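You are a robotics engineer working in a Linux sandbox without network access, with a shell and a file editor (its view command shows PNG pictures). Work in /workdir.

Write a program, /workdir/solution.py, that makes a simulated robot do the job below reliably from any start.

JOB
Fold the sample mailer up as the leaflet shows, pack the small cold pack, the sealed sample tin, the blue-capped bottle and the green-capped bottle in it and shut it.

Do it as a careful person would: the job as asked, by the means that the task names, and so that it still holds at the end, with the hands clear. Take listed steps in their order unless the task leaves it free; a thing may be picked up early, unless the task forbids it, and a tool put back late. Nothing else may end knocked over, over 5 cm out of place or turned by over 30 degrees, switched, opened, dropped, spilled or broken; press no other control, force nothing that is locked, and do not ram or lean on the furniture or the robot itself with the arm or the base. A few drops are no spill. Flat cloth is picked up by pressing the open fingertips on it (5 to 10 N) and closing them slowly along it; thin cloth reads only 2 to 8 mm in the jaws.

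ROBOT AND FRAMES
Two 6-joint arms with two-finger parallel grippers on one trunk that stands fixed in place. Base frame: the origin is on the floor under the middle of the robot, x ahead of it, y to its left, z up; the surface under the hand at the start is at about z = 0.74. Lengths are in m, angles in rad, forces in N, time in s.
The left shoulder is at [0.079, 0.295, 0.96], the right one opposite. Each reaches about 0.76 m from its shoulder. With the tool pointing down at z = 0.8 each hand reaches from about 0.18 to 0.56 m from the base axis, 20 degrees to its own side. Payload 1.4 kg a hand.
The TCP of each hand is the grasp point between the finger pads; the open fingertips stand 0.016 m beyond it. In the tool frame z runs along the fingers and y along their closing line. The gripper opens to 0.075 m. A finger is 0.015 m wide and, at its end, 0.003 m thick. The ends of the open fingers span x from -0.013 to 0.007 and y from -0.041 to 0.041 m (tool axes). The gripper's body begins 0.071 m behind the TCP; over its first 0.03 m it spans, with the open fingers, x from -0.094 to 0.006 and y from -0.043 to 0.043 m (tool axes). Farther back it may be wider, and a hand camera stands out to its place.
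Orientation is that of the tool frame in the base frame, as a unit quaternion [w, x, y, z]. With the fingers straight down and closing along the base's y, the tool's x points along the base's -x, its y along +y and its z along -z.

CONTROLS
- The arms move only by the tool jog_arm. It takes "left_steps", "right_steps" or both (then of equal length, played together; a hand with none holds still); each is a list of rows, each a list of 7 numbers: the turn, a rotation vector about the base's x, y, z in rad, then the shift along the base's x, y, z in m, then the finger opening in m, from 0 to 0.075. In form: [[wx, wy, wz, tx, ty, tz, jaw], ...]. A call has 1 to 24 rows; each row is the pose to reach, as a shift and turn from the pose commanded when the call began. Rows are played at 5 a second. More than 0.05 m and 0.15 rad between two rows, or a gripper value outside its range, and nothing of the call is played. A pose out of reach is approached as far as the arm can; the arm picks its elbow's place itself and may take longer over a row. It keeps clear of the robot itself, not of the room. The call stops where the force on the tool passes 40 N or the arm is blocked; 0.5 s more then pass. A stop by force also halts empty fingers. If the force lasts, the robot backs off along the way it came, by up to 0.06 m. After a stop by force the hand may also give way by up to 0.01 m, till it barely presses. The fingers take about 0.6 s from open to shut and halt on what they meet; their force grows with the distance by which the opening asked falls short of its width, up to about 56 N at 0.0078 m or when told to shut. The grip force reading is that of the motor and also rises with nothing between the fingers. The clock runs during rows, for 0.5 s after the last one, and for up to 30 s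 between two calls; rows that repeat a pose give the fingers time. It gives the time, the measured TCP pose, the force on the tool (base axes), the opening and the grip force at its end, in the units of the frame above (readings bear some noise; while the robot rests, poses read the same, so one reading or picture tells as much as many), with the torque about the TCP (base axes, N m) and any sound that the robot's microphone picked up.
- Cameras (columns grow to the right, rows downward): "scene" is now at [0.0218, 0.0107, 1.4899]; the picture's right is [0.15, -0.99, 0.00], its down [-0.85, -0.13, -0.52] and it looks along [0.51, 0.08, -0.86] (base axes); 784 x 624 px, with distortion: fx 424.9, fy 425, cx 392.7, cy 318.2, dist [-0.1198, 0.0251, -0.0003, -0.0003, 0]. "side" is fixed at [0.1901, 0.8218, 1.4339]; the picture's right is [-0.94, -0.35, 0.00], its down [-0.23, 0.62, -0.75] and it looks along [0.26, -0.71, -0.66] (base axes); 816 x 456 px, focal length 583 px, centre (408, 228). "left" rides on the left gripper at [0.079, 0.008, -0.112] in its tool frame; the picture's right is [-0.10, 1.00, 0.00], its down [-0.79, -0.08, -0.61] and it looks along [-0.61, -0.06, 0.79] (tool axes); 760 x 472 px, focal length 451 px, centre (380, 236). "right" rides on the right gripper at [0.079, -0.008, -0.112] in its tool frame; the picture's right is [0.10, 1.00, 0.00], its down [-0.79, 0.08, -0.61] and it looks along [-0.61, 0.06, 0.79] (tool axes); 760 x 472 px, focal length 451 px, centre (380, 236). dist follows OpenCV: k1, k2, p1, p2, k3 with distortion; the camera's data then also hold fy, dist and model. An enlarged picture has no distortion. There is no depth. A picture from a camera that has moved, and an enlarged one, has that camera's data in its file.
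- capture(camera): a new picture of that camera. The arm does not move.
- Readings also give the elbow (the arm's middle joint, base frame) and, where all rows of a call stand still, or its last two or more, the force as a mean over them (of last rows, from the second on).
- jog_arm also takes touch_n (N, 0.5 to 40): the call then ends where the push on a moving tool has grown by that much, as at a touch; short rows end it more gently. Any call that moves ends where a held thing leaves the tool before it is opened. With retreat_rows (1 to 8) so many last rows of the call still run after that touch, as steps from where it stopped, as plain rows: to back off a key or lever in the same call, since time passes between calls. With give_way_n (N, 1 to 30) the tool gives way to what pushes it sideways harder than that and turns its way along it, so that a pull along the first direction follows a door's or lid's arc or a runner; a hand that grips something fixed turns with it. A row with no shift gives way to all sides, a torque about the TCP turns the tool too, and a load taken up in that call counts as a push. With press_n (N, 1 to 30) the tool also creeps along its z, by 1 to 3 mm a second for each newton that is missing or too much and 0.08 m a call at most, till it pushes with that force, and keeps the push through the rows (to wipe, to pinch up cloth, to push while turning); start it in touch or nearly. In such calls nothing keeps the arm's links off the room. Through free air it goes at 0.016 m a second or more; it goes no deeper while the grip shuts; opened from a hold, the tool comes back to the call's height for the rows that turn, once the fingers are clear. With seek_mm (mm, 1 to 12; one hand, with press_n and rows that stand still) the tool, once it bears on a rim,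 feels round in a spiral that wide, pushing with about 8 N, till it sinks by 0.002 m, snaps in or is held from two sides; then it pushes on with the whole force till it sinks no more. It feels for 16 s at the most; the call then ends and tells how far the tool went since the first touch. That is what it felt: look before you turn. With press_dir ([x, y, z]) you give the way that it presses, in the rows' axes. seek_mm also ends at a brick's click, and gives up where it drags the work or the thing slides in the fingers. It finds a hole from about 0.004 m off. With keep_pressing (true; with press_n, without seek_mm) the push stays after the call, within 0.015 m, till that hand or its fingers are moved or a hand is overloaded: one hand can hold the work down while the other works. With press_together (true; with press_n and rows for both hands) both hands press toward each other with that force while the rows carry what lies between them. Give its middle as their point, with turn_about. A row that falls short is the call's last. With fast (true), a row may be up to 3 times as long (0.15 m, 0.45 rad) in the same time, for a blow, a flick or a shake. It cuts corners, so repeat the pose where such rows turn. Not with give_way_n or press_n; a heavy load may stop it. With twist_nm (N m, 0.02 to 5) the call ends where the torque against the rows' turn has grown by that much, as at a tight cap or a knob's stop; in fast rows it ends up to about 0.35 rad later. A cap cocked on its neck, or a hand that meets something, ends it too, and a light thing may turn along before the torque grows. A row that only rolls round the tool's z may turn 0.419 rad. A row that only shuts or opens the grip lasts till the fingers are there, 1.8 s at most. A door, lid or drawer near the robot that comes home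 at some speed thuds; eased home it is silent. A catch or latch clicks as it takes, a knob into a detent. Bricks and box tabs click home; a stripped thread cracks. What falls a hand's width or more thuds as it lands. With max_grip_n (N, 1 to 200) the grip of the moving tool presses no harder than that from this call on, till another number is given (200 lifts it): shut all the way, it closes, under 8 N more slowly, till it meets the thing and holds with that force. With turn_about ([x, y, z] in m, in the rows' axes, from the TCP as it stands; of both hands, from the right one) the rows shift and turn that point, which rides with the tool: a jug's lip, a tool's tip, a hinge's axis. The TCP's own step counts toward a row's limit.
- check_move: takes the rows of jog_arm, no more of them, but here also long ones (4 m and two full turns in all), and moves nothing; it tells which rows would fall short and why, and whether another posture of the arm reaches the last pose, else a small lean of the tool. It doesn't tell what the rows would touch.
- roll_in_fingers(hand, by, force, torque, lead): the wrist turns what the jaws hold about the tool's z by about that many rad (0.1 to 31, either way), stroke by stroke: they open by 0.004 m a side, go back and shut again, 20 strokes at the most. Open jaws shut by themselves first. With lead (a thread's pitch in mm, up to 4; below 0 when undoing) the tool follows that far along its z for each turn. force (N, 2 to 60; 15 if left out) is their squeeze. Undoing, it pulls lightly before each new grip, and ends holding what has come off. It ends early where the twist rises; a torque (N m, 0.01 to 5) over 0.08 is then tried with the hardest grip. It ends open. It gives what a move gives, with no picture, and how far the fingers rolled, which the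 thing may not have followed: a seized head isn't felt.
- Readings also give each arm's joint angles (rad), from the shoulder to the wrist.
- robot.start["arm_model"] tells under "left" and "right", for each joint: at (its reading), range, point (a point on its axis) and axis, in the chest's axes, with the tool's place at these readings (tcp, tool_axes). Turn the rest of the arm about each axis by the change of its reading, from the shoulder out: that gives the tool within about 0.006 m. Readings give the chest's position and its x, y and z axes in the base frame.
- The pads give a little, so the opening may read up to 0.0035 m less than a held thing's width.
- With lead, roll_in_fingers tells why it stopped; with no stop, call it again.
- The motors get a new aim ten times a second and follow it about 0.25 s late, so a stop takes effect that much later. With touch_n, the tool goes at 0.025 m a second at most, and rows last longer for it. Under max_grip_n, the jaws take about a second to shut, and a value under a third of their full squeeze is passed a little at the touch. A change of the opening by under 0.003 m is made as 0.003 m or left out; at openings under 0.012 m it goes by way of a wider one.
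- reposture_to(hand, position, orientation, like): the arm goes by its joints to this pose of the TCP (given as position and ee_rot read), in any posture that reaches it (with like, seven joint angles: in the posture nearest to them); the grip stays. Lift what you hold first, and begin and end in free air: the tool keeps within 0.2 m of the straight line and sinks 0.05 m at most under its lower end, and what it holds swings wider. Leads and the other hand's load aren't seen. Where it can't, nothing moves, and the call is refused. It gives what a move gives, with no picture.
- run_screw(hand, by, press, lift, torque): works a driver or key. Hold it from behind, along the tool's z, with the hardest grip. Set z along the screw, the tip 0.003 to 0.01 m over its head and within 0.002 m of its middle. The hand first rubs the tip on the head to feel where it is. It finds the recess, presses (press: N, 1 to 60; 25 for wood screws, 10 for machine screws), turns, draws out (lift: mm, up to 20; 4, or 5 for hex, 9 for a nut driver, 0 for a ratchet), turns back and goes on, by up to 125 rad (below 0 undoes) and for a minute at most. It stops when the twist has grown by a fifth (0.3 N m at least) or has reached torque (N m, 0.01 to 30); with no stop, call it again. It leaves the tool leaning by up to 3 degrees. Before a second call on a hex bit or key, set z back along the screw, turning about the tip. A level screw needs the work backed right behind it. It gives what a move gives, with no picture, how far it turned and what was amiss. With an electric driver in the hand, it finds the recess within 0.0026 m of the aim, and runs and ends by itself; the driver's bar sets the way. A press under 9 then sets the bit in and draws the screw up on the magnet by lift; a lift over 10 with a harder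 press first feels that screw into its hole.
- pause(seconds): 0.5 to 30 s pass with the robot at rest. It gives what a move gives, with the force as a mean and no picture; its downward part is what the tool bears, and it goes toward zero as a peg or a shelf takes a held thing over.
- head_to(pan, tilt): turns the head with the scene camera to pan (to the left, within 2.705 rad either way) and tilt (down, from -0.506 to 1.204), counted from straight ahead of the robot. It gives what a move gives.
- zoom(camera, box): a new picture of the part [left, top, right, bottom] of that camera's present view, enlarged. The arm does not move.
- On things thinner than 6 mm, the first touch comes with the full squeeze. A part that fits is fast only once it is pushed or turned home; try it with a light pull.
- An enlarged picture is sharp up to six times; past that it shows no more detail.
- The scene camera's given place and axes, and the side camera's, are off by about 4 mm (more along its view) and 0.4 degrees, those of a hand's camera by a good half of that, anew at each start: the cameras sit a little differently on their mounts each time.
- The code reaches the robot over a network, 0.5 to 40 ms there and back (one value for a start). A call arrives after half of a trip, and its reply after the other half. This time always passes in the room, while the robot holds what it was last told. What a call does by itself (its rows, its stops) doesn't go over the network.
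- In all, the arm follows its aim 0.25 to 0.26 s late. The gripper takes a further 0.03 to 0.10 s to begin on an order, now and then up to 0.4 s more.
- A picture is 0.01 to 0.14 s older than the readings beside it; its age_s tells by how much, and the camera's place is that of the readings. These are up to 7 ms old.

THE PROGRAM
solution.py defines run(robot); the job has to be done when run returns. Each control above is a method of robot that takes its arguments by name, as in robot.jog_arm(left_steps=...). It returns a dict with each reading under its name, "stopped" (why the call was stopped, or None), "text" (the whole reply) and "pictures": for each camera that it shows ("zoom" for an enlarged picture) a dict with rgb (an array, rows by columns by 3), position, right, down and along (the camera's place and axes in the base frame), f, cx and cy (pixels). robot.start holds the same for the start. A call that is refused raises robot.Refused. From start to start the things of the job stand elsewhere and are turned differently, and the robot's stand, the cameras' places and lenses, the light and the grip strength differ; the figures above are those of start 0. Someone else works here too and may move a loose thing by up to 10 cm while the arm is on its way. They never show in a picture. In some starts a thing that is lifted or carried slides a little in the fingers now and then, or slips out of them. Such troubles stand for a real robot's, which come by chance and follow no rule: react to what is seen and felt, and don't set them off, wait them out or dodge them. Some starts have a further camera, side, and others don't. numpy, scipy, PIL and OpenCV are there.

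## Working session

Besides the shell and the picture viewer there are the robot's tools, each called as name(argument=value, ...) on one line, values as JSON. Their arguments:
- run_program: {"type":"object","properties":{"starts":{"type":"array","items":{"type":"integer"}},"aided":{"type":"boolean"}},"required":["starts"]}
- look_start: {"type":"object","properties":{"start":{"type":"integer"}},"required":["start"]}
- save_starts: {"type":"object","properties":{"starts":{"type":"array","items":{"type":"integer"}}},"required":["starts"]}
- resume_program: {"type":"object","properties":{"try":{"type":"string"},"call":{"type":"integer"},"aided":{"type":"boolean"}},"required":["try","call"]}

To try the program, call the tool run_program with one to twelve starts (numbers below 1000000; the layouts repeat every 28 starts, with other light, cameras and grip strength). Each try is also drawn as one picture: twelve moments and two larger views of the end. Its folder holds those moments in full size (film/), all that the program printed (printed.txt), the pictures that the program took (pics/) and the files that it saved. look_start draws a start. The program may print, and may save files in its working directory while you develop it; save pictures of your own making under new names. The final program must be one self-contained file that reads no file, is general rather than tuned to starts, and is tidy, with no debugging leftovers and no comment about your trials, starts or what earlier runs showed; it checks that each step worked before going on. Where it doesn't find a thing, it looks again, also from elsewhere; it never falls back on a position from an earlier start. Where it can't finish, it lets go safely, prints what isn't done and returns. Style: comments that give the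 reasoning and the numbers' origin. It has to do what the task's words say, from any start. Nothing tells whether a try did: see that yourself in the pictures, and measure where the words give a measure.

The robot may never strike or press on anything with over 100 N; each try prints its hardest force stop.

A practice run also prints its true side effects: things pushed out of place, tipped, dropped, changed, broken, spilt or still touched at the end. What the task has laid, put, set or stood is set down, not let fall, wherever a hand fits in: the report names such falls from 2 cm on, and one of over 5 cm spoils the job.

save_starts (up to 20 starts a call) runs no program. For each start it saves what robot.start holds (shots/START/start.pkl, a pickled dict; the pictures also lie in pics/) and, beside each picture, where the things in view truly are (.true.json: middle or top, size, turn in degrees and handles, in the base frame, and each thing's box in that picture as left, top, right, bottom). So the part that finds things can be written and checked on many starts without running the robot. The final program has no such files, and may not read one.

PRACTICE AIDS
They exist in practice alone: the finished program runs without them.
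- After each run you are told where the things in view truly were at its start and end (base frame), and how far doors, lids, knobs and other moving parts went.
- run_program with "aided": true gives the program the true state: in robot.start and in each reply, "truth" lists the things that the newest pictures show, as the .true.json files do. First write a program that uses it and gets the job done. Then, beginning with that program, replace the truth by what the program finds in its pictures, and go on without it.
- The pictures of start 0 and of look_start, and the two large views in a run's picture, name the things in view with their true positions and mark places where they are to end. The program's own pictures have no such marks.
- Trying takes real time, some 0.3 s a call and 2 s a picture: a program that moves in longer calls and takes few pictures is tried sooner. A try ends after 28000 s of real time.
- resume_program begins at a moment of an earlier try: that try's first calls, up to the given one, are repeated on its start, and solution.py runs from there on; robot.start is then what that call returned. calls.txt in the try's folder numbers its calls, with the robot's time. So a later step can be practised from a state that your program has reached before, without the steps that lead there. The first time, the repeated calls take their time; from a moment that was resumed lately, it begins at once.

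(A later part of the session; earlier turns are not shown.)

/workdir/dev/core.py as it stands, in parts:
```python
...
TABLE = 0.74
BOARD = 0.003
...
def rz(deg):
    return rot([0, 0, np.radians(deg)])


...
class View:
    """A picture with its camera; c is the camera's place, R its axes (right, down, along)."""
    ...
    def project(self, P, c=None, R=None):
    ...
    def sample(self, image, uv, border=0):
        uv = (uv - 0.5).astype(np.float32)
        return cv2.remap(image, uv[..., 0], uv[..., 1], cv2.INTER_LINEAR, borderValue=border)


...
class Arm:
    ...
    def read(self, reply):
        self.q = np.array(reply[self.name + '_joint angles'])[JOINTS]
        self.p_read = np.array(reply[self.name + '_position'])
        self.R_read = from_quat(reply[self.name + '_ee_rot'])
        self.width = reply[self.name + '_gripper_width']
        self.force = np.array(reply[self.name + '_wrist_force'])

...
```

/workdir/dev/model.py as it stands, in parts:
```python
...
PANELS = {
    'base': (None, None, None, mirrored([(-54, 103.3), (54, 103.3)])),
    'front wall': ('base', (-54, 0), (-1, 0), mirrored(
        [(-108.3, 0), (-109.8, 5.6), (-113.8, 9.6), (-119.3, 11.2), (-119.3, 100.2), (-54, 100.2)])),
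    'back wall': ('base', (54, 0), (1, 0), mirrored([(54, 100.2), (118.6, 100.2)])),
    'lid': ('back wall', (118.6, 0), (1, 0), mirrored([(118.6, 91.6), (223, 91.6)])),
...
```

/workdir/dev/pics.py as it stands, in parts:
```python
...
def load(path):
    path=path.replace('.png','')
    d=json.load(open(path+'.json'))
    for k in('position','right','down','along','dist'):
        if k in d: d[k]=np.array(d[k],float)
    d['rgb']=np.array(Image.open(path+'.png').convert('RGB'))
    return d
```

View /tmp/m.png

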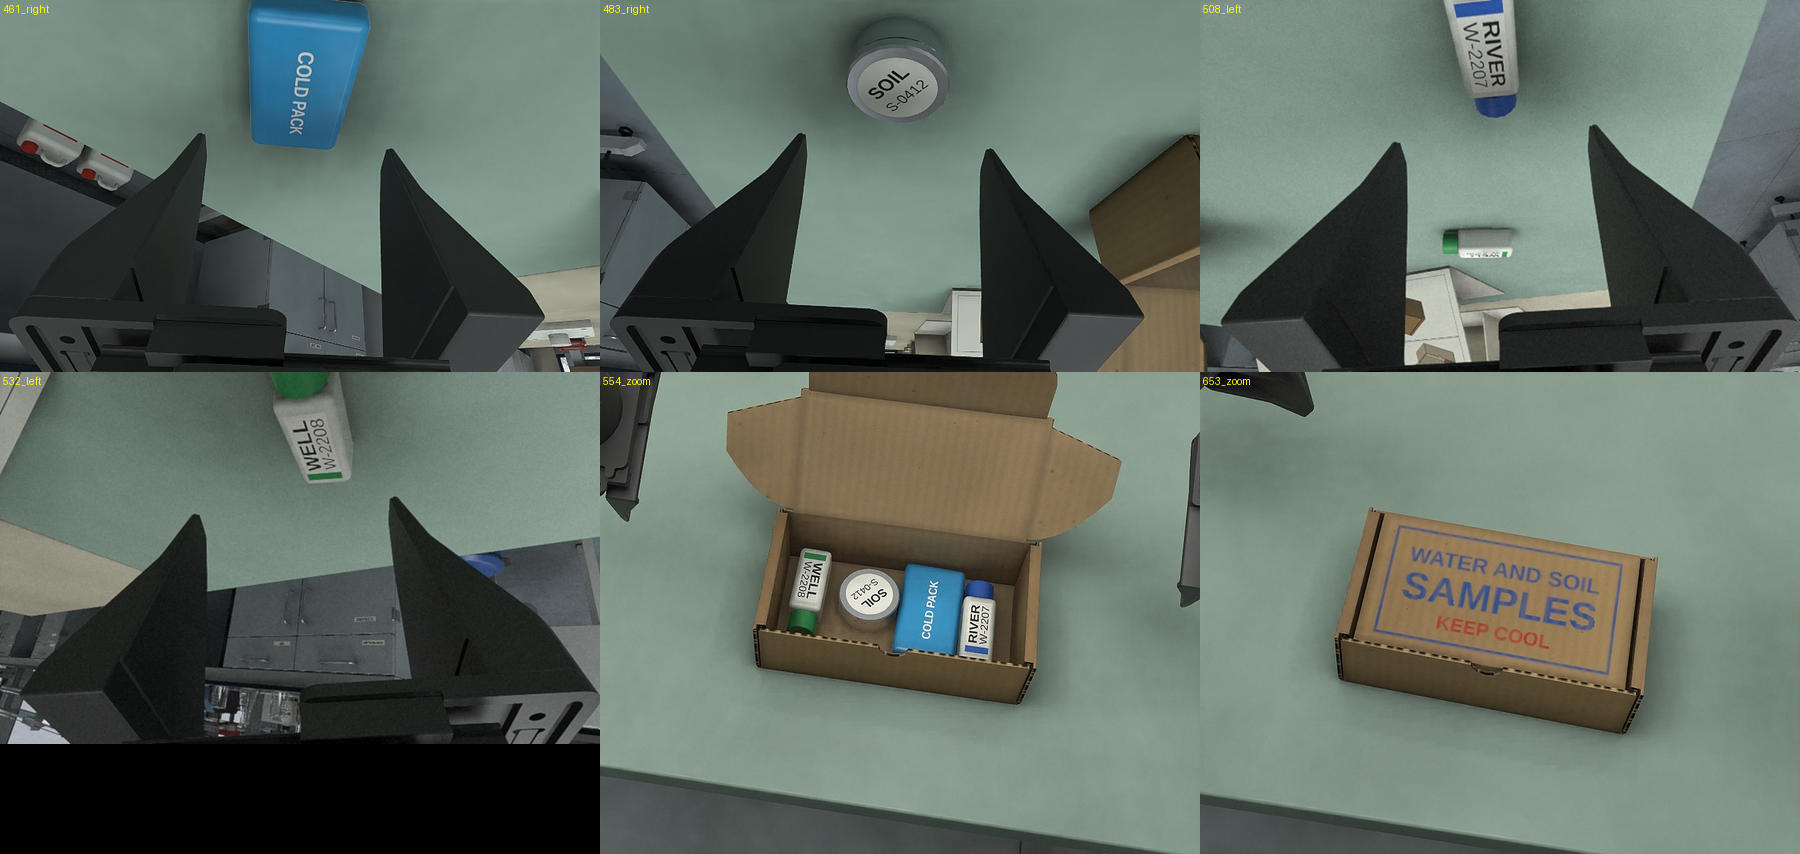

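```bash
cd /workdir; cat > /tmp/t2.py <<'EOF'
import pickle, json, glob, numpy as np, cv2
np.set_printoptions(precision=2,suppress=True,linewidth=200)
for f in ('core','model','blank','pics'): exec(open(f'/workdir/dev/{f}.py').read())
def tones(rgb):
    f=cv2.GaussianBlur(rgb.astype(np.float32),(0,0),0.7)+3
    g=f[...,1]-np.maximum(f[...,0],f[...,2]); m=np.median(f[g>0.6*np.percentile(g,96)],0)
    l=np.log(f/m); return np.stack([l[...,0]-l[...,1],l[...,2]-l[...,1],l[...,1]],-1),m
def med(v,T,P): return np.median(v.sample(T,v.project(P)[None])[0],0)
for n in range(14):
    s=pickle.load(open(f'shots/{n}/start.pkl','rb')); v=View(s['pictures']['scene']); T,m=tones(v.rgb)
    th={t['name']:t for t in json.load(open(f'shots/{n}/pics/000_scene.true.json'))['things']}
    out=[]
    for k,t in th.items():
        if 'box' in t and 'size' in t and 'centre' in t:
            l,tp,r,b=t['box']; c=T[tp:b,l:r].reshape(-1,3)
            if k=='sample mailer': x=np.median(c[c[:,0]>0.2],0)
            elif 'pack' in k: x=np.median(c[c[:,1]>0.2],0)
            elif 'tin' in k: x=np.median(c[c[:,2]>np.percentile(c[:,2],85)],0)
            elif 'blue' in k: x=np.median(c[c[:,1]>np.percentile(c[:,1],95)],0)
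            else: x=np.median(c[c[:,0]<np.percentile(c[:,0],5)],0)
            out.append(f"{k.split()[-2][:4] if 'mailer' not in k else 'M'} {x}")
    print(n,m,*out)
pts={'461_right':[(360,60),(455,90),(380,30),(200,300),(560,300),(20,120),(480,340)],'483_right':[(350,110),(320,110),(380,35),(380,50),(700,250),(700,420)],'508_left':[(375,135),(360,55),(345,8),(395,80),(315,307)],'532_left':[(380,10),(425,100),(440,90),(410,132),(20,260)]}
for k,P in pts.items():
    p=load(f'runs/062_start0/pics/{k}'); T,m=tones(p['rgb']); print(k,m,[T[y,x] for x,y in P])
p=load('runs/062_start0/pics/554_zoom'); T,m=tones(p['rgb']); print(m,[T[y,x] for x,y in [(400,100),(400,20),(300,220),(330,380),(225,300),(540,300),(420,320),(490,275),(265,325),(370,310),(30,60),(100,590)]])
EOF
python3 /tmp/t2.py | sed 's/array//g; s/, dtype=float32//g'
```

```text
0 [128.81 148.12 134.33] M [ 0.3  -0.21 -0.27] cold [-0.61  0.34 -0.01] samp [0.13 0.05 0.35] blue [-0.31  0.61 -0.44]
1 [143.38 158.   149.94] M [ 0.28 -0.21 -0.22] samp [0.12 0.04 0.28] blue [ 0.05  0.18 -0.07] gree [-0.56 -0.37 -0.19]
2 [130.27 144.17 133.99] M [ 0.31 -0.22 -0.21] cold [-0.43  0.29 -0.63] samp [ 0.07  0.07 -0.17] blue [-0.26  0.54 -0.5 ] gree [-0.48 -0.35 -0.11]
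3 [140.58 155.05 141.41] M [ 0.28 -0.22 -0.26] cold [-0.64  0.34 -0.05] samp [0.11 0.05 0.35] blue [-0.03  0.27 -0.03]
4 [136.3  156.61 150.8 ] M [ 0.29 -0.21 -0.32] cold [-0.6   0.33 -0.1 ] samp [0.12 0.04 0.34] blue [-0.42  0.64 -0.73] gree [-0.6  -0.38 -0.37]
5 [131.26 152.89 142.94] M [ 0.29 -0.21 -0.26] cold [-0.66  0.33 -0.05] samp [-0.01  0.   -0.22] blue [-0.35  0.62 -0.38] gree [-0.73 -0.46 -0.6 ]
6 [150.63 171.43 153.16] M [ 0.27 -0.23 -0.19] cold [-0.67  0.34 -0.09] samp [0.11 0.05 0.28] blue [-0.32  0.57 -0.45] gree [-0.68 -0.45 -0.22]
7 [159.83 187.09 175.33] M [ 0.29 -0.21 -0.26] cold [-0.66  0.34 -0.04] samp [0.15 0.06 0.31] blue [-0.35  0.63 -0.56] gree [-0.71 -0.44 -0.64]
8 [124.01 143.85 137.6 ] M [ 0.3  -0.2  -0.24] cold [-0.45  0.32  0.03] samp [0.14 0.05 0.42] blue [-0.25  0.57 -0.42] gree [-0.76 -0.47 -0.63]
9 [147.61 153.54 138.59] M [ 0.29 -0.22 -0.3 ] cold [-0.67  0.34 -0.11] gree [-0.58 -0.39 -0.22]
10 [144.32 160.36 141.55] M [ 0.28 -0.23 -0.23] cold [-0.46  0.32  0.02] samp [0.12 0.07 0.38] gree [-0.21 -0.28 -0.73]
11 [113.7  130.35 120.41] M [ 0.31 -0.22 -0.26] cold [-0.66  0.34 -0.03] samp [0.13 0.06 0.36] blue [-0.37  0.63 -0.43]
12 [115.33 127.89 111.98] M [ 0.31 -0.21 -0.21] cold [-0.65  0.36 -0.05] samp [0.12 0.06 0.39] blue [-0.31  0.61 -0.49] gree [-0.55 -0.37 -0.25]
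13 [122.63 136.43 117.22] M [ 0.31 -0.21 -0.26] cold [-0.67  0.36 -0.08] samp [0.13 0.06 0.31] blue [-0.34  0.66 -0.5 ] gree [-0.59 -0.39 -0.15]
461_right [121.43 144.29 133.62] [([-0.82,  0.38, -0.15]), ([-0.02,  0.01, -0.36]), ([-0.31,  0.3 ,  0.09]), ([ 0.03,  0.02, -1.21]), ([ 0.04,  0.  , -1.23]), ([0.01, 0.  , 0.01]), ([ 0.01, -0.  ,  0.11])]
483_right [118.44 140.66 130.29] [([ 0.14,  0.02, -0.08]), ([ 0.11,  0.11, -0.1 ]), ([-0.05,  0.  , -0.55]), ([-0.02,  0.01, -0.52]), ([ 0.28, -0.33, -0.87]), ([ 0.3 , -0.21, -0.19])]
508_left [131.31 153.5  141.57] [([-0.29,  0.66, -0.97]), ([0.14, 0.03, 0.09]), ([-0.4 ,  0.69, -0.57]), ([ 0.12,  0.02, -0.05]), ([-0.76, -0.46, -0.36])]
532_left [113.71 132.11 122.09] [([-0.68, -0.46, -0.37]), ([0.13, 0.03, 0.11]), ([ 0.07, -0.  , -0.1 ]), ([-0.84, -0.49, -0.29]), ([ 0.17, -0.03,  0.07])]
[136.17 154.94 141.4 ] [([ 0.28, -0.22, -0.28]), ([ 0.29, -0.24, -0.6 ]), ([ 0.29, -0.25, -0.93]), ([ 0.28, -0.28, -0.78]), ([ 0.34, -0.29, -0.97]), ([ 0.35, -0.28, -1.32]), ([-0.75,  0.36, -0.04]), ([-0.43,  0.69, -0.6 ]), ([-0.59, -0.42, -0.28]), ([0.13, 0.05, 0.41]), ([ 0.12,  0.09, -0.96]), ([ 0.04,  0.09, -0.58])]
```

```bash
cd /workdir; cat > dev/see.py <<'EOF'

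# ---------------------------------------------------------------- seeing

# Hues as (log red/green, log blue/green), less the green mat's: that takes out the camera's cast and the shadows.
HUES = {'card': (0.29, -0.22), 'white': (0.13, 0.045), 'cyan': (-0.62, 0.35), 'blue': (-0.35, 0.63), 'green': (-0.62, -0.41)}


class Picture(View):
    """A view with maps (0 to 1) of where it shows the mat and each of the hues."""

    def __init__(self, pic):
        super().__init__(pic)
        f = cv2.GaussianBlur(self.rgb.astype(np.float32), (0, 0), 0.8) + 3
        green = f[..., 1] - np.maximum(f[..., 0], f[..., 2])
        tone = np.log(f / np.median(f[green >= min(0.6 * np.percentile(green, 96), green.max())], 0))
        self.light = tone[..., 1]
        hue = tone[..., ::2] - self.light[..., None]
        strength, angle = np.hypot(hue[..., 0], hue[..., 1]), np.arctan2(hue[..., 1], hue[..., 0])
        lit = np.clip((self.light + 0.85) / 0.2, 0, 1)
        self.maps = {'mat': np.clip(2.5 - strength / 0.035, 0, 1) * lit}
        for name, (a, b) in HUES.items():
            off = np.degrees(np.abs((angle - np.arctan2(b, a) + np.pi) % (2 * np.pi) - np.pi))
            half, spread = {'card': (0.18, 28), 'white': (0.07, 45)}.get(name, (0.25, 20))
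            self.maps[name] = (np.clip(strength / half - 0.5, 0, 1) * np.clip(3.5 - 3 * off / spread, 0, 1)).astype(np.float32)
        self.maps['white'] *= np.clip((self.light + 0.6) / 0.2, 0, 1) * (strength < 0.3)

    def from_above(self, image, z):
        return self.sample(image, self.project(np.dstack([GRID, np.full(GRID.shape[:2], z)])))

    def cover(self, evidence, solids):
        """The sum of the evidence under the outlines of these flat or convex solids."""
        outlines = [np.round(16 * (self.project(P) - 0.5).clip(-900, 1800)).astype(np.int32) for P in solids]
        mask = np.zeros(evidence.shape, np.uint8)
        for uv in outlines:
            cv2.fillConvexPoly(mask, cv2.convexHull(uv), 1, shift=4)
        return cv2.mean(evidence, mask)[0] * cv2.countNonZero(mask), mask


CELL = 0.0025
GRID = np.dstack(np.meshgrid(np.arange(0.16, 0.9, CELL), np.arange(-0.64, 0.64, CELL), indexing='ij'))


def stencil(polygons, yaw, size):
    """Polygons (mm) turned by yaw, on size x size cells of the grid around their origin."""
    mask = np.zeros((size, size), np.uint8)
    for polygon in polygons:
        P = np.array(polygon, float) @ rz(yaw)[:2, :2].T / 1000 / CELL + size // 2
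        cv2.fillPoly(mask, [np.round(16 * P[:, ::-1]).astype(np.int32)], 1, shift=4)
    return mask.astype(np.float32)


def mean_under(image, mask):
    return cv2.filter2D(image, -1, mask / mask.sum(), borderType=cv2.BORDER_CONSTANT)


def climb(score, x, steps, rounds=5):
    """Pattern search for the top of score, from x, with steps that are halved each round."""
    x, best = np.array(x, float), score(x)
    for k in range(rounds):
        for _ in range(12):
            before = best
            for step in np.diag(steps) / 2 ** k:
                for d in (step, -step):
                    while (trial := score(x + d)) > best:
                        x, best = x + d, trial
            if best == before:
                break
    return x, best


def find_blank(picture):
    card = picture.from_above(picture.maps['card'] - picture.maps['mat'], TABLE + BOARD)
    best = -1, None, None
    for yaw in range(-90, 270, 6):
        score = mean_under(card, stencil([p[3] for p in PANELS.values()], yaw, 241)) * (GRID[..., 0] < 0.65)
        if score.max() > best[0]:
            best = score.max(), np.r_[GRID.reshape(-1, 2)[score.argmax()], TABLE], yaw
    return best


def rectangle(x0, x1, half):
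    return [(x0, -half), (x1, -half), (x1, half), (x0, half)]


def circle(r):
    return [(r * np.cos(a), r * np.sin(a)) for a in np.linspace(0, 2 * np.pi, 20, endpoint=False)]


class Item:
    """A thing to pack; its x runs along it, toward a bottle's cap."""

    def __init__(self, name, size, parts, y, tilt=0, slide=0):
        self.name, self.parts, self.y, self.tilt, self.slide = name, parts, y, tilt, slide
        self.length, self.width, self.height = np.array(size) / 1000
        self.round = self.length == self.width
        self.grip_z = min(0.4 * self.height, 0.009)
        self.centre, self.yaw = None, 0

    def solids(self, x, y, yaw, floor=TABLE):
        return [np.array([(*p, z) for p in outline for z in heights]) @ rz(yaw).T / 1000 + [x, y, floor] for _, outline, heights in self.parts]

    def find(self, picture, near=None, within=0.13):
        tops = {hue: picture.from_above(picture.maps[hue], TABLE + 0.8 * self.height) for hue, _, _ in self.parts}
        own = np.clip(sum(tops.values()), 0, 1)
        allowed = 1 if near is None else np.linalg.norm(GRID - near[:2], axis=-1) < within
        best = 0, None
        for yaw in range(0, 1 if self.round else 180 * len(self.parts), 15):
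            masks = [stencil([outline], yaw, 61) for _, outline, _ in self.parts]
            ring = cv2.dilate(sum(masks), np.ones((13, 13))) - cv2.dilate(sum(masks), np.ones((7, 7)))
            shares = [mean_under(tops[part[0]], m) for part, m in zip(self.parts, masks)]
            score = (np.prod(shares, 0).clip(0) ** (1 / len(shares)) - 2 * mean_under(own, ring)) * allowed
            if score.max() > best[0]:
                best = score.max(), [*GRID.reshape(-1, 2)[score.argmax()], yaw]
        self.score = best[0]
        if best[0] < 0.4:
            return False
        evidence = np.clip(sum(picture.maps[part[0]] for part in self.parts), 0, 1) - picture.maps['mat'] - picture.maps['card']
        pose, _ = climb(lambda v: picture.cover(evidence, self.solids(*v))[0], best[1], [0.003, 0.003, 0 if self.round else 6], 4)
        self.centre, self.yaw = np.array([*pose[:2], TABLE]), pose[2]
        return True


def the_items():
    def bottle(hue):
        return [('white', rectangle(-37, 22, 12.5), (1, 25)), (hue, rectangle(22, 37, 9.5), (3.5, 22.5))]
    return [Item('cold pack', (85, 50, 18), [('cyan', rectangle(-42, 42, 24.5), (1, 17))], -25),
            Item('tin', (50, 50, 22), [('white', circle(24), (22,))], 28, 0, 6),
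            Item('blue-capped bottle', (74, 26, 26), bottle('blue'), -71, -15, -3),
            Item('green-capped bottle', (74, 26, 26), bottle('green'), 72, 15, 3)]
EOF
cat > /tmp/t3.py <<'EOF'
import pickle, json, glob, time, numpy as np, cv2
np.set_printoptions(precision=1,suppress=True,linewidth=200)
for f in ('core','model','see','pics'): exec(open(f'/workdir/dev/{f}.py').read())
for n in range(14):
    s=pickle.load(open(f'shots/{n}/start.pkl','rb')); t0=time.time(); v=Picture(s['pictures']['scene'])
    T={}
    for f in glob.glob(f'/workdir/shots/{n}/pics/*.true.json'):
        for t in json.load(open(f))['things']: T[t['name']]=t
    sc,o,yaw=find_blank(v); t=T['sample mailer']; out=[f"M {sc:.2f} {(o[:2]-t['centre'][:2])*1000} {(yaw-t['yaw']-90+180)%360-180:.0f}"]; t1=time.time()
    for it in the_items():
        t=[x for k,x in T.items() if it.name in k][0]
        ok=it.find(v); out.append(f"| {it.name[:4]} {it.score:.2f} "+(f"{(it.centre[:2]-t['centre'][:2])*1000} {(it.yaw-t['yaw']+180)%360-180:.0f}" if ok else '-'))
    print(n,*out,round(t1-t0,1),round(time.time()-t1,1))
EOF
python3 /tmp/t3.py
```

```text
0 M 0.85 [3.5 1. ] 0 | cold 0.92 [ 5.  -0.3] -180 | tin 0.93 [2.1 1.2] -144 | blue 0.59 [9. 1.] -3 | gree 0.01 - 1.0 1.6
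1 M 0.76 [0.  2.5] 0 | cold 0.00 - | tin 0.88 [1.5 1.4] -74 | blue 0.00 - | gree 0.44 [0.  4.5] -2 1.0 1.5
2 M 0.99 [-0.5 -5. ] 0 | cold 0.10 - | tin 0.64 [268.4 612.9] -153 | blue 0.53 [ 7.  -4.3] 0 | gree 0.50 [ 4.8 -0.4] -2 0.9 1.6
3 M 0.95 [3.5 9.5] -3 | cold 0.94 [3.  2.4] 180 | tin 0.92 [3.3 3.4] -90 | blue 0.00 - | gree 0.00 - 1.0 1.5
4 M 0.80 [4.  9.5] -3 | cold 0.94 [1.  1.6] -0 | tin 0.73 [1.3 4. ] 23 | blue 0.60 [ 2.5 11.4] 4 | gree 0.55 [11.5  4.9] -4 0.9 1.6
5 M 0.89 [-1.  -8.5] 1 | cold 0.90 [-2.4 -7.9] -0 | tin 0.62 [-76.5 670. ] -7 | blue 0.57 [ 5.8 -2.5] -3 | gree 0.62 [-4.  -8.8] -3 1.0 1.5
6 M 0.84 [0.  4.5] 0 | cold 0.96 [-1.   5.5] 1 | tin 0.88 [-2.5  7.5] -4 | blue 0.60 [ 1. 11.] 4 | gree 0.55 [-0.5  6.2] 0 0.9 1.5
7 M 0.86 [2.  1.5] 2 | cold 0.96 [2.8 3.7] -180 | tin 0.95 [1.8 5.6] -45 | blue 0.60 [5. 6.] -6 | gree 0.62 [0.8 3.2] -2 1.0 1.8
8 M 0.95 [1.5 3.5] 2 | cold 0.88 [6.4 4.7] 180 | tin 0.95 [2.1 4.6] -123 | blue 0.46 [19.3 14.5] -3 | gree 0.65 [ 0.5 10.7] 2 1.1 1.8
9 M 0.93 [ 0.5 -0. ] -1 | cold 0.94 [ 2.9 -3.8] -0 | tin 0.62 [-160.9  517.5] 29 | blue 0.00 - | gree 0.54 [1.8 1.9] 1 1.0 1.6
10 M 0.98 [ 8.5 -0.5] -1 | cold 0.90 [ 9.8 -4.9] 179 | tin 0.94 [ 5.5 -2.8] 92 | blue 0.00 - | gree 0.24 - 0.9 1.3
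11 M 0.94 [12.   7.5] 2 | cold 0.95 [12.5  8.6] 180 | tin 0.92 [11.9  8.4] 126 | blue 0.57 [16. 11.] 2 | gree 0.00 - 0.8 1.4
12 M 0.92 [-0.5 -4. ] 3 | cold 0.88 [0.5 1.4] -1 | tin 0.85 [-0.9  0.4] 104 | blue 0.57 [ 6.5 -1.3] -5 | gree 0.57 [ 4.  -3.5] -4 0.8 1.3
13 M 0.77 [ 4. 12.] 1 | cold 0.90 [ 2.8 17.2] 0 | tin 0.75 [-0.6 19.5] -7 | blue 0.59 [ 3.1 10.2] 1 | gree 0.58 [ 5.  10.2] 1 0.8 1.2
```

```bash
cd /workdir
python3 - <<'EOF'
import pickle,numpy as np
for n in range(14):
    s=pickle.load(open(f'/workdir/shots/{n}/start.pkl','rb'))
    print(n,s['left_position'],np.round(s['left_joint angles'],1),s['right_position'],np.round(s['right_joint angles'],1),list(s['pictures']),s['chest position'])
print([k for k in s])
EOF
cat runs/065_start0/pics/653_zoom.json; cat runs/065_start0/calls.txt | tail -5; tail -30 runs/065_start0/printed.txt
```

```text
0 [0.3277, 0.2153, 0.9521] [0.3 0.2 0.  1.7 1.2 1.6 0.3] [0.3238, -0.0897, 0.9525] [0.6 0.4 0.  1.5 1.3 1.6 0.6] ['scene', 'right', 'left', 'side'] [-0.0002, -0.0001, 0.9601]
1 [0.2602, 0.092, 1.0073] [0.7 0.2 0.  1.5 1.4 1.6 0.7] [0.3069, -0.1325, 0.954] [0.5 0.2 0.  1.7 1.2 1.6 0.5] ['scene', 'right', 'left', 'side'] [-0.0001, -0.0001, 0.9602]
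2 [0.3675, 0.4642, 0.9524] [-0.4  0.4  0.   1.4  1.3  1.6 -0.4] [0.3034, -0.2522, 1.0076] [0.2 0.1 0.  1.6 1.4 1.6 0.2] ['scene', 'right', 'left', 'side'] [-0.0001, 0.0, 0.9601]
3 [0.3188, 0.2328, 1.0179] [0.2 0.1 0.  1.5 1.5 1.6 0.2] [0.2865, -0.4234, 0.9858] [-0.4  0.1  0.   1.7  1.3  1.6 -0.4] ['scene', 'right', 'left', 'side'] [-0.0, -0.0001, 0.9599]
4 [0.2984, 0.1496, 0.9826] [0.5 0.2 0.  1.6 1.3 1.6 0.5] [0.3237, -0.0796, 0.9521] [0.6 0.4 0.  1.4 1.3 1.6 0.6] ['scene', 'right', 'left', 'side'] [-0.0, 0.0002, 0.96]
5 [0.3265, 0.0724, 0.9546] [0.6 0.4 0.  1.4 1.3 1.6 0.6] [0.311, -0.2379, 0.9533] [0.2 0.1 0.  1.8 1.2 1.6 0.2] ['scene', 'right', 'left', 'side'] [0.0, 0.0, 0.96]
6 [0.3169, 0.0948, 0.9548] [0.6 0.4 0.  1.5 1.3 1.6 0.6] [0.3342, -0.2122, 0.9523] [0.3 0.2 0.  1.7 1.2 1.6 0.3] ['scene', 'right', 'left', 'side'] [-0.0, 0.0, 0.96]
7 [0.3201, 0.093, 0.9532] [0.6 0.4 0.  1.5 1.3 1.6 0.6] [0.3206, -0.5305, 0.9537] [-0.6  0.4  0.   1.4  1.3  1.6 -0.6] ['scene', 'right', 'left', 'side'] [0.0001, -0.0001, 0.9601]
8 [0.3338, 0.2109, 0.9528] [0.3 0.2 0.  1.7 1.2 1.6 0.3] [0.3654, -0.4674, 0.9526] [-0.4  0.4  0.   1.4  1.3  1.6 -0.4] ['scene', 'right', 'left', 'side'] [0.0003, -0.0, 0.9601]
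9 [0.358, 0.1719, 0.9533] [0.4 0.4 0.  1.5 1.3 1.6 0.4] [0.3224, -0.0931, 0.9753] [0.6 0.4 0.  1.4 1.4 1.6 0.6] ['scene', 'right', 'left', 'side'] [0.0001, -0.0001, 0.9599]
10 [0.3291, 0.2173, 1.0002] [0.3 0.2 0.  1.5 1.4 1.6 0.2] [0.2785, -0.4404, 0.9497] [-0.5  0.1  0.   1.8  1.2  1.6 -0.5] ['scene', 'right', 'left', 'side'] [0.0, -0.0001, 0.9601]
11 [0.3533, 0.1742, 0.9521] [0.4 0.4 0.  1.5 1.3 1.6 0.4] [0.3393, -0.509, 0.9523] [-0.6  0.4  0.   1.4  1.3  1.6 -0.6] ['scene', 'right', 'left', 'side'] [0.0, 0.0001, 0.9601]
12 [0.3636, 0.168, 0.9531] [0.4 0.4 0.  1.5 1.3 1.6 0.4] [0.3729, -0.2003, 0.952] [0.3 0.4 0.  1.5 1.3 1.6 0.3] ['scene', 'right', 'left', 'side'] [0.0001, -0.0, 0.96]
13 [0.2672, 0.0664, 1.0089] [0.8 0.3 0.  1.4 1.5 1.6 0.8] [0.3385, -0.2034, 0.987] [0.3 0.2 0.  1.5 1.4 1.6 0.3] ['scene', 'right', 'left', 'side'] [0.0001, -0.0, 0.96]
['stopped', 'text', 'time', 'left_position', 'left_ee_rot', 'left_wrist_force', 'left_torque', 'left_gripper_width', 'left_gripper_force', 'left_joint angles', 'left_elbow', 'right_position', 'right_ee_rot', 'right_wrist_force', 'right_torque', 'right_gripper_width', 'right_gripper_force', 'right_joint angles', 'right_elbow', 'chest position', 'chest axes', 'head pan, tilt', 'pictures', 'arm_model']
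{"position": [0.0218, 0.0107, 1.4899], "right": [0.1551, -0.9879, 0.0], "down": [-0.8456, -0.1328, -0.5171], "along": [0.5108, 0.0802, -0.8559], "f": 1486.7, "cx": 242.5, "cy": 281.1, "age_s": 0.022}580 956.2 s zoom
581 958.3 s jog_arm
582 978.9 s pause
583 978.9 s zoom
584 978.9 s zoom
  tuck [ 20.4058  -1.55   178.9486] [ 17.3849  -0.     175.8276] 0.0748
   truth  [0.434, -0.006, 0.741] y-1.0 t0 BW=91 FW=89 LIW=92 LLW=88 LOW=90 LWT=87 lid=15 RLW=95 RWT=85 TF=90
  tuck [-14.3169  -0.9501 132.7187] [-14.6773  -0.     134.178 ] 0.0432
   truth  [0.434, -0.006, 0.741] y-1.0 t0 BW=91 FW=89 LLW=88 LWT=87 lid=32 RFE=90 RIW=94 RLW=95 RWT=85 TF=106
  tuck [-20.1762  -1.6402 121.9978] [-18.7146  -0.     119.5139] 0.0432
   truth  [0.434, -0.006, 0.741] y-1.0 t0 BW=91 FW=89 LBE=90 LIW=92 LLW=88 lid=40 RBE=90 RLW=95 RWT=85 TF=108
  tuck [-20.2726  -1.2022 112.1058] [-20.6002  -0.     109.4275] 0.0408
   truth  [0.436, -0.005, 0.741] y-1.0 t0 BW=91 FW=89 LBE=90 LIW=92 LLW=88 lid=47 RBE=90 RLW=95 RWT=85 TF=112
  tuck [-23.4266   0.0423 106.0945] [-22.5785  -0.     103.6638] 0.041
   truth  [0.436, -0.005, 0.741] y-1.0 t0 BW=91 FW=89 LBE=90 LIW=92 LLW=88 lid=51 RBE=90 RLW=95 RWT=85 TF=113
  tuck [-27.791   -1.535   88.6735] [-25.4368  -0.      95.1452] 0.041
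   truth  [0.436, -0.005, 0.741] y-1.0 t0 BW=91 FW=89 LBE=90 LLW=89 lid=64 RBE=90 RFE=90 RLW=95 RWT=85 TF=110
  tuck [-31.5503  -1.5148  79.2361] [-28.5404  -0.      86.7662] 0.0421
   truth  [0.436, -0.005, 0.741] y-1.0 t0 BW=91 FW=90 LBE=90 lid=71 RBE=90 RFE=90 RIW=94 RLW=95 RWT=85 TF=106
   truth  [0.43, -0.006, 0.741] y-3.0 t0 BW=91 FW=89 LBE=90 lid=70 RFE=90 RIW=94 RLW=95 ROW=90 RWT=85 TF=104
   truth  [0.43, -0.006, 0.741] y-3.0 t0 BW=91 FW=89 LWT=87 lid=90 RFE=90 RIW=94 RLW=95 ROW=90 RWT=85 TF=89
  lid [-62.9659  -8.0153  57.2135] [-0.5 -0.6  6. ]
   truth  [0.43, -0.006, 0.741] y-3.0 t0 BW=91 FW=89 LWT=87 lid=91 RFE=90 RIW=94 RLW=95 ROW=90 RWT=85 TF=88
   truth  [0.43, -0.006, 0.741] y-3.0 t0 FW=89 LBE=90 LWT=87 lid=92 RFE=90 RIW=94 RLW=95 ROW=90 RWT=85 TF=88
   truth  [0.43, -0.006, 0.741] y-3.0 t0 LBE=90 LFE=90 LIW=92 LLW=89 LOW=90 LWT=87 RFE=90 RIW=94 ROW=90 RWT=85
   truth  [0.43, -0.006, 0.741] y-3.0 t0 LBE=90 LIW=92 LLW=89 LOW=90 LWT=87 RFE=90 RIW=94 RLW=95 ROW=90 RWT=85
CHECKPOINT shut time 978.9
```

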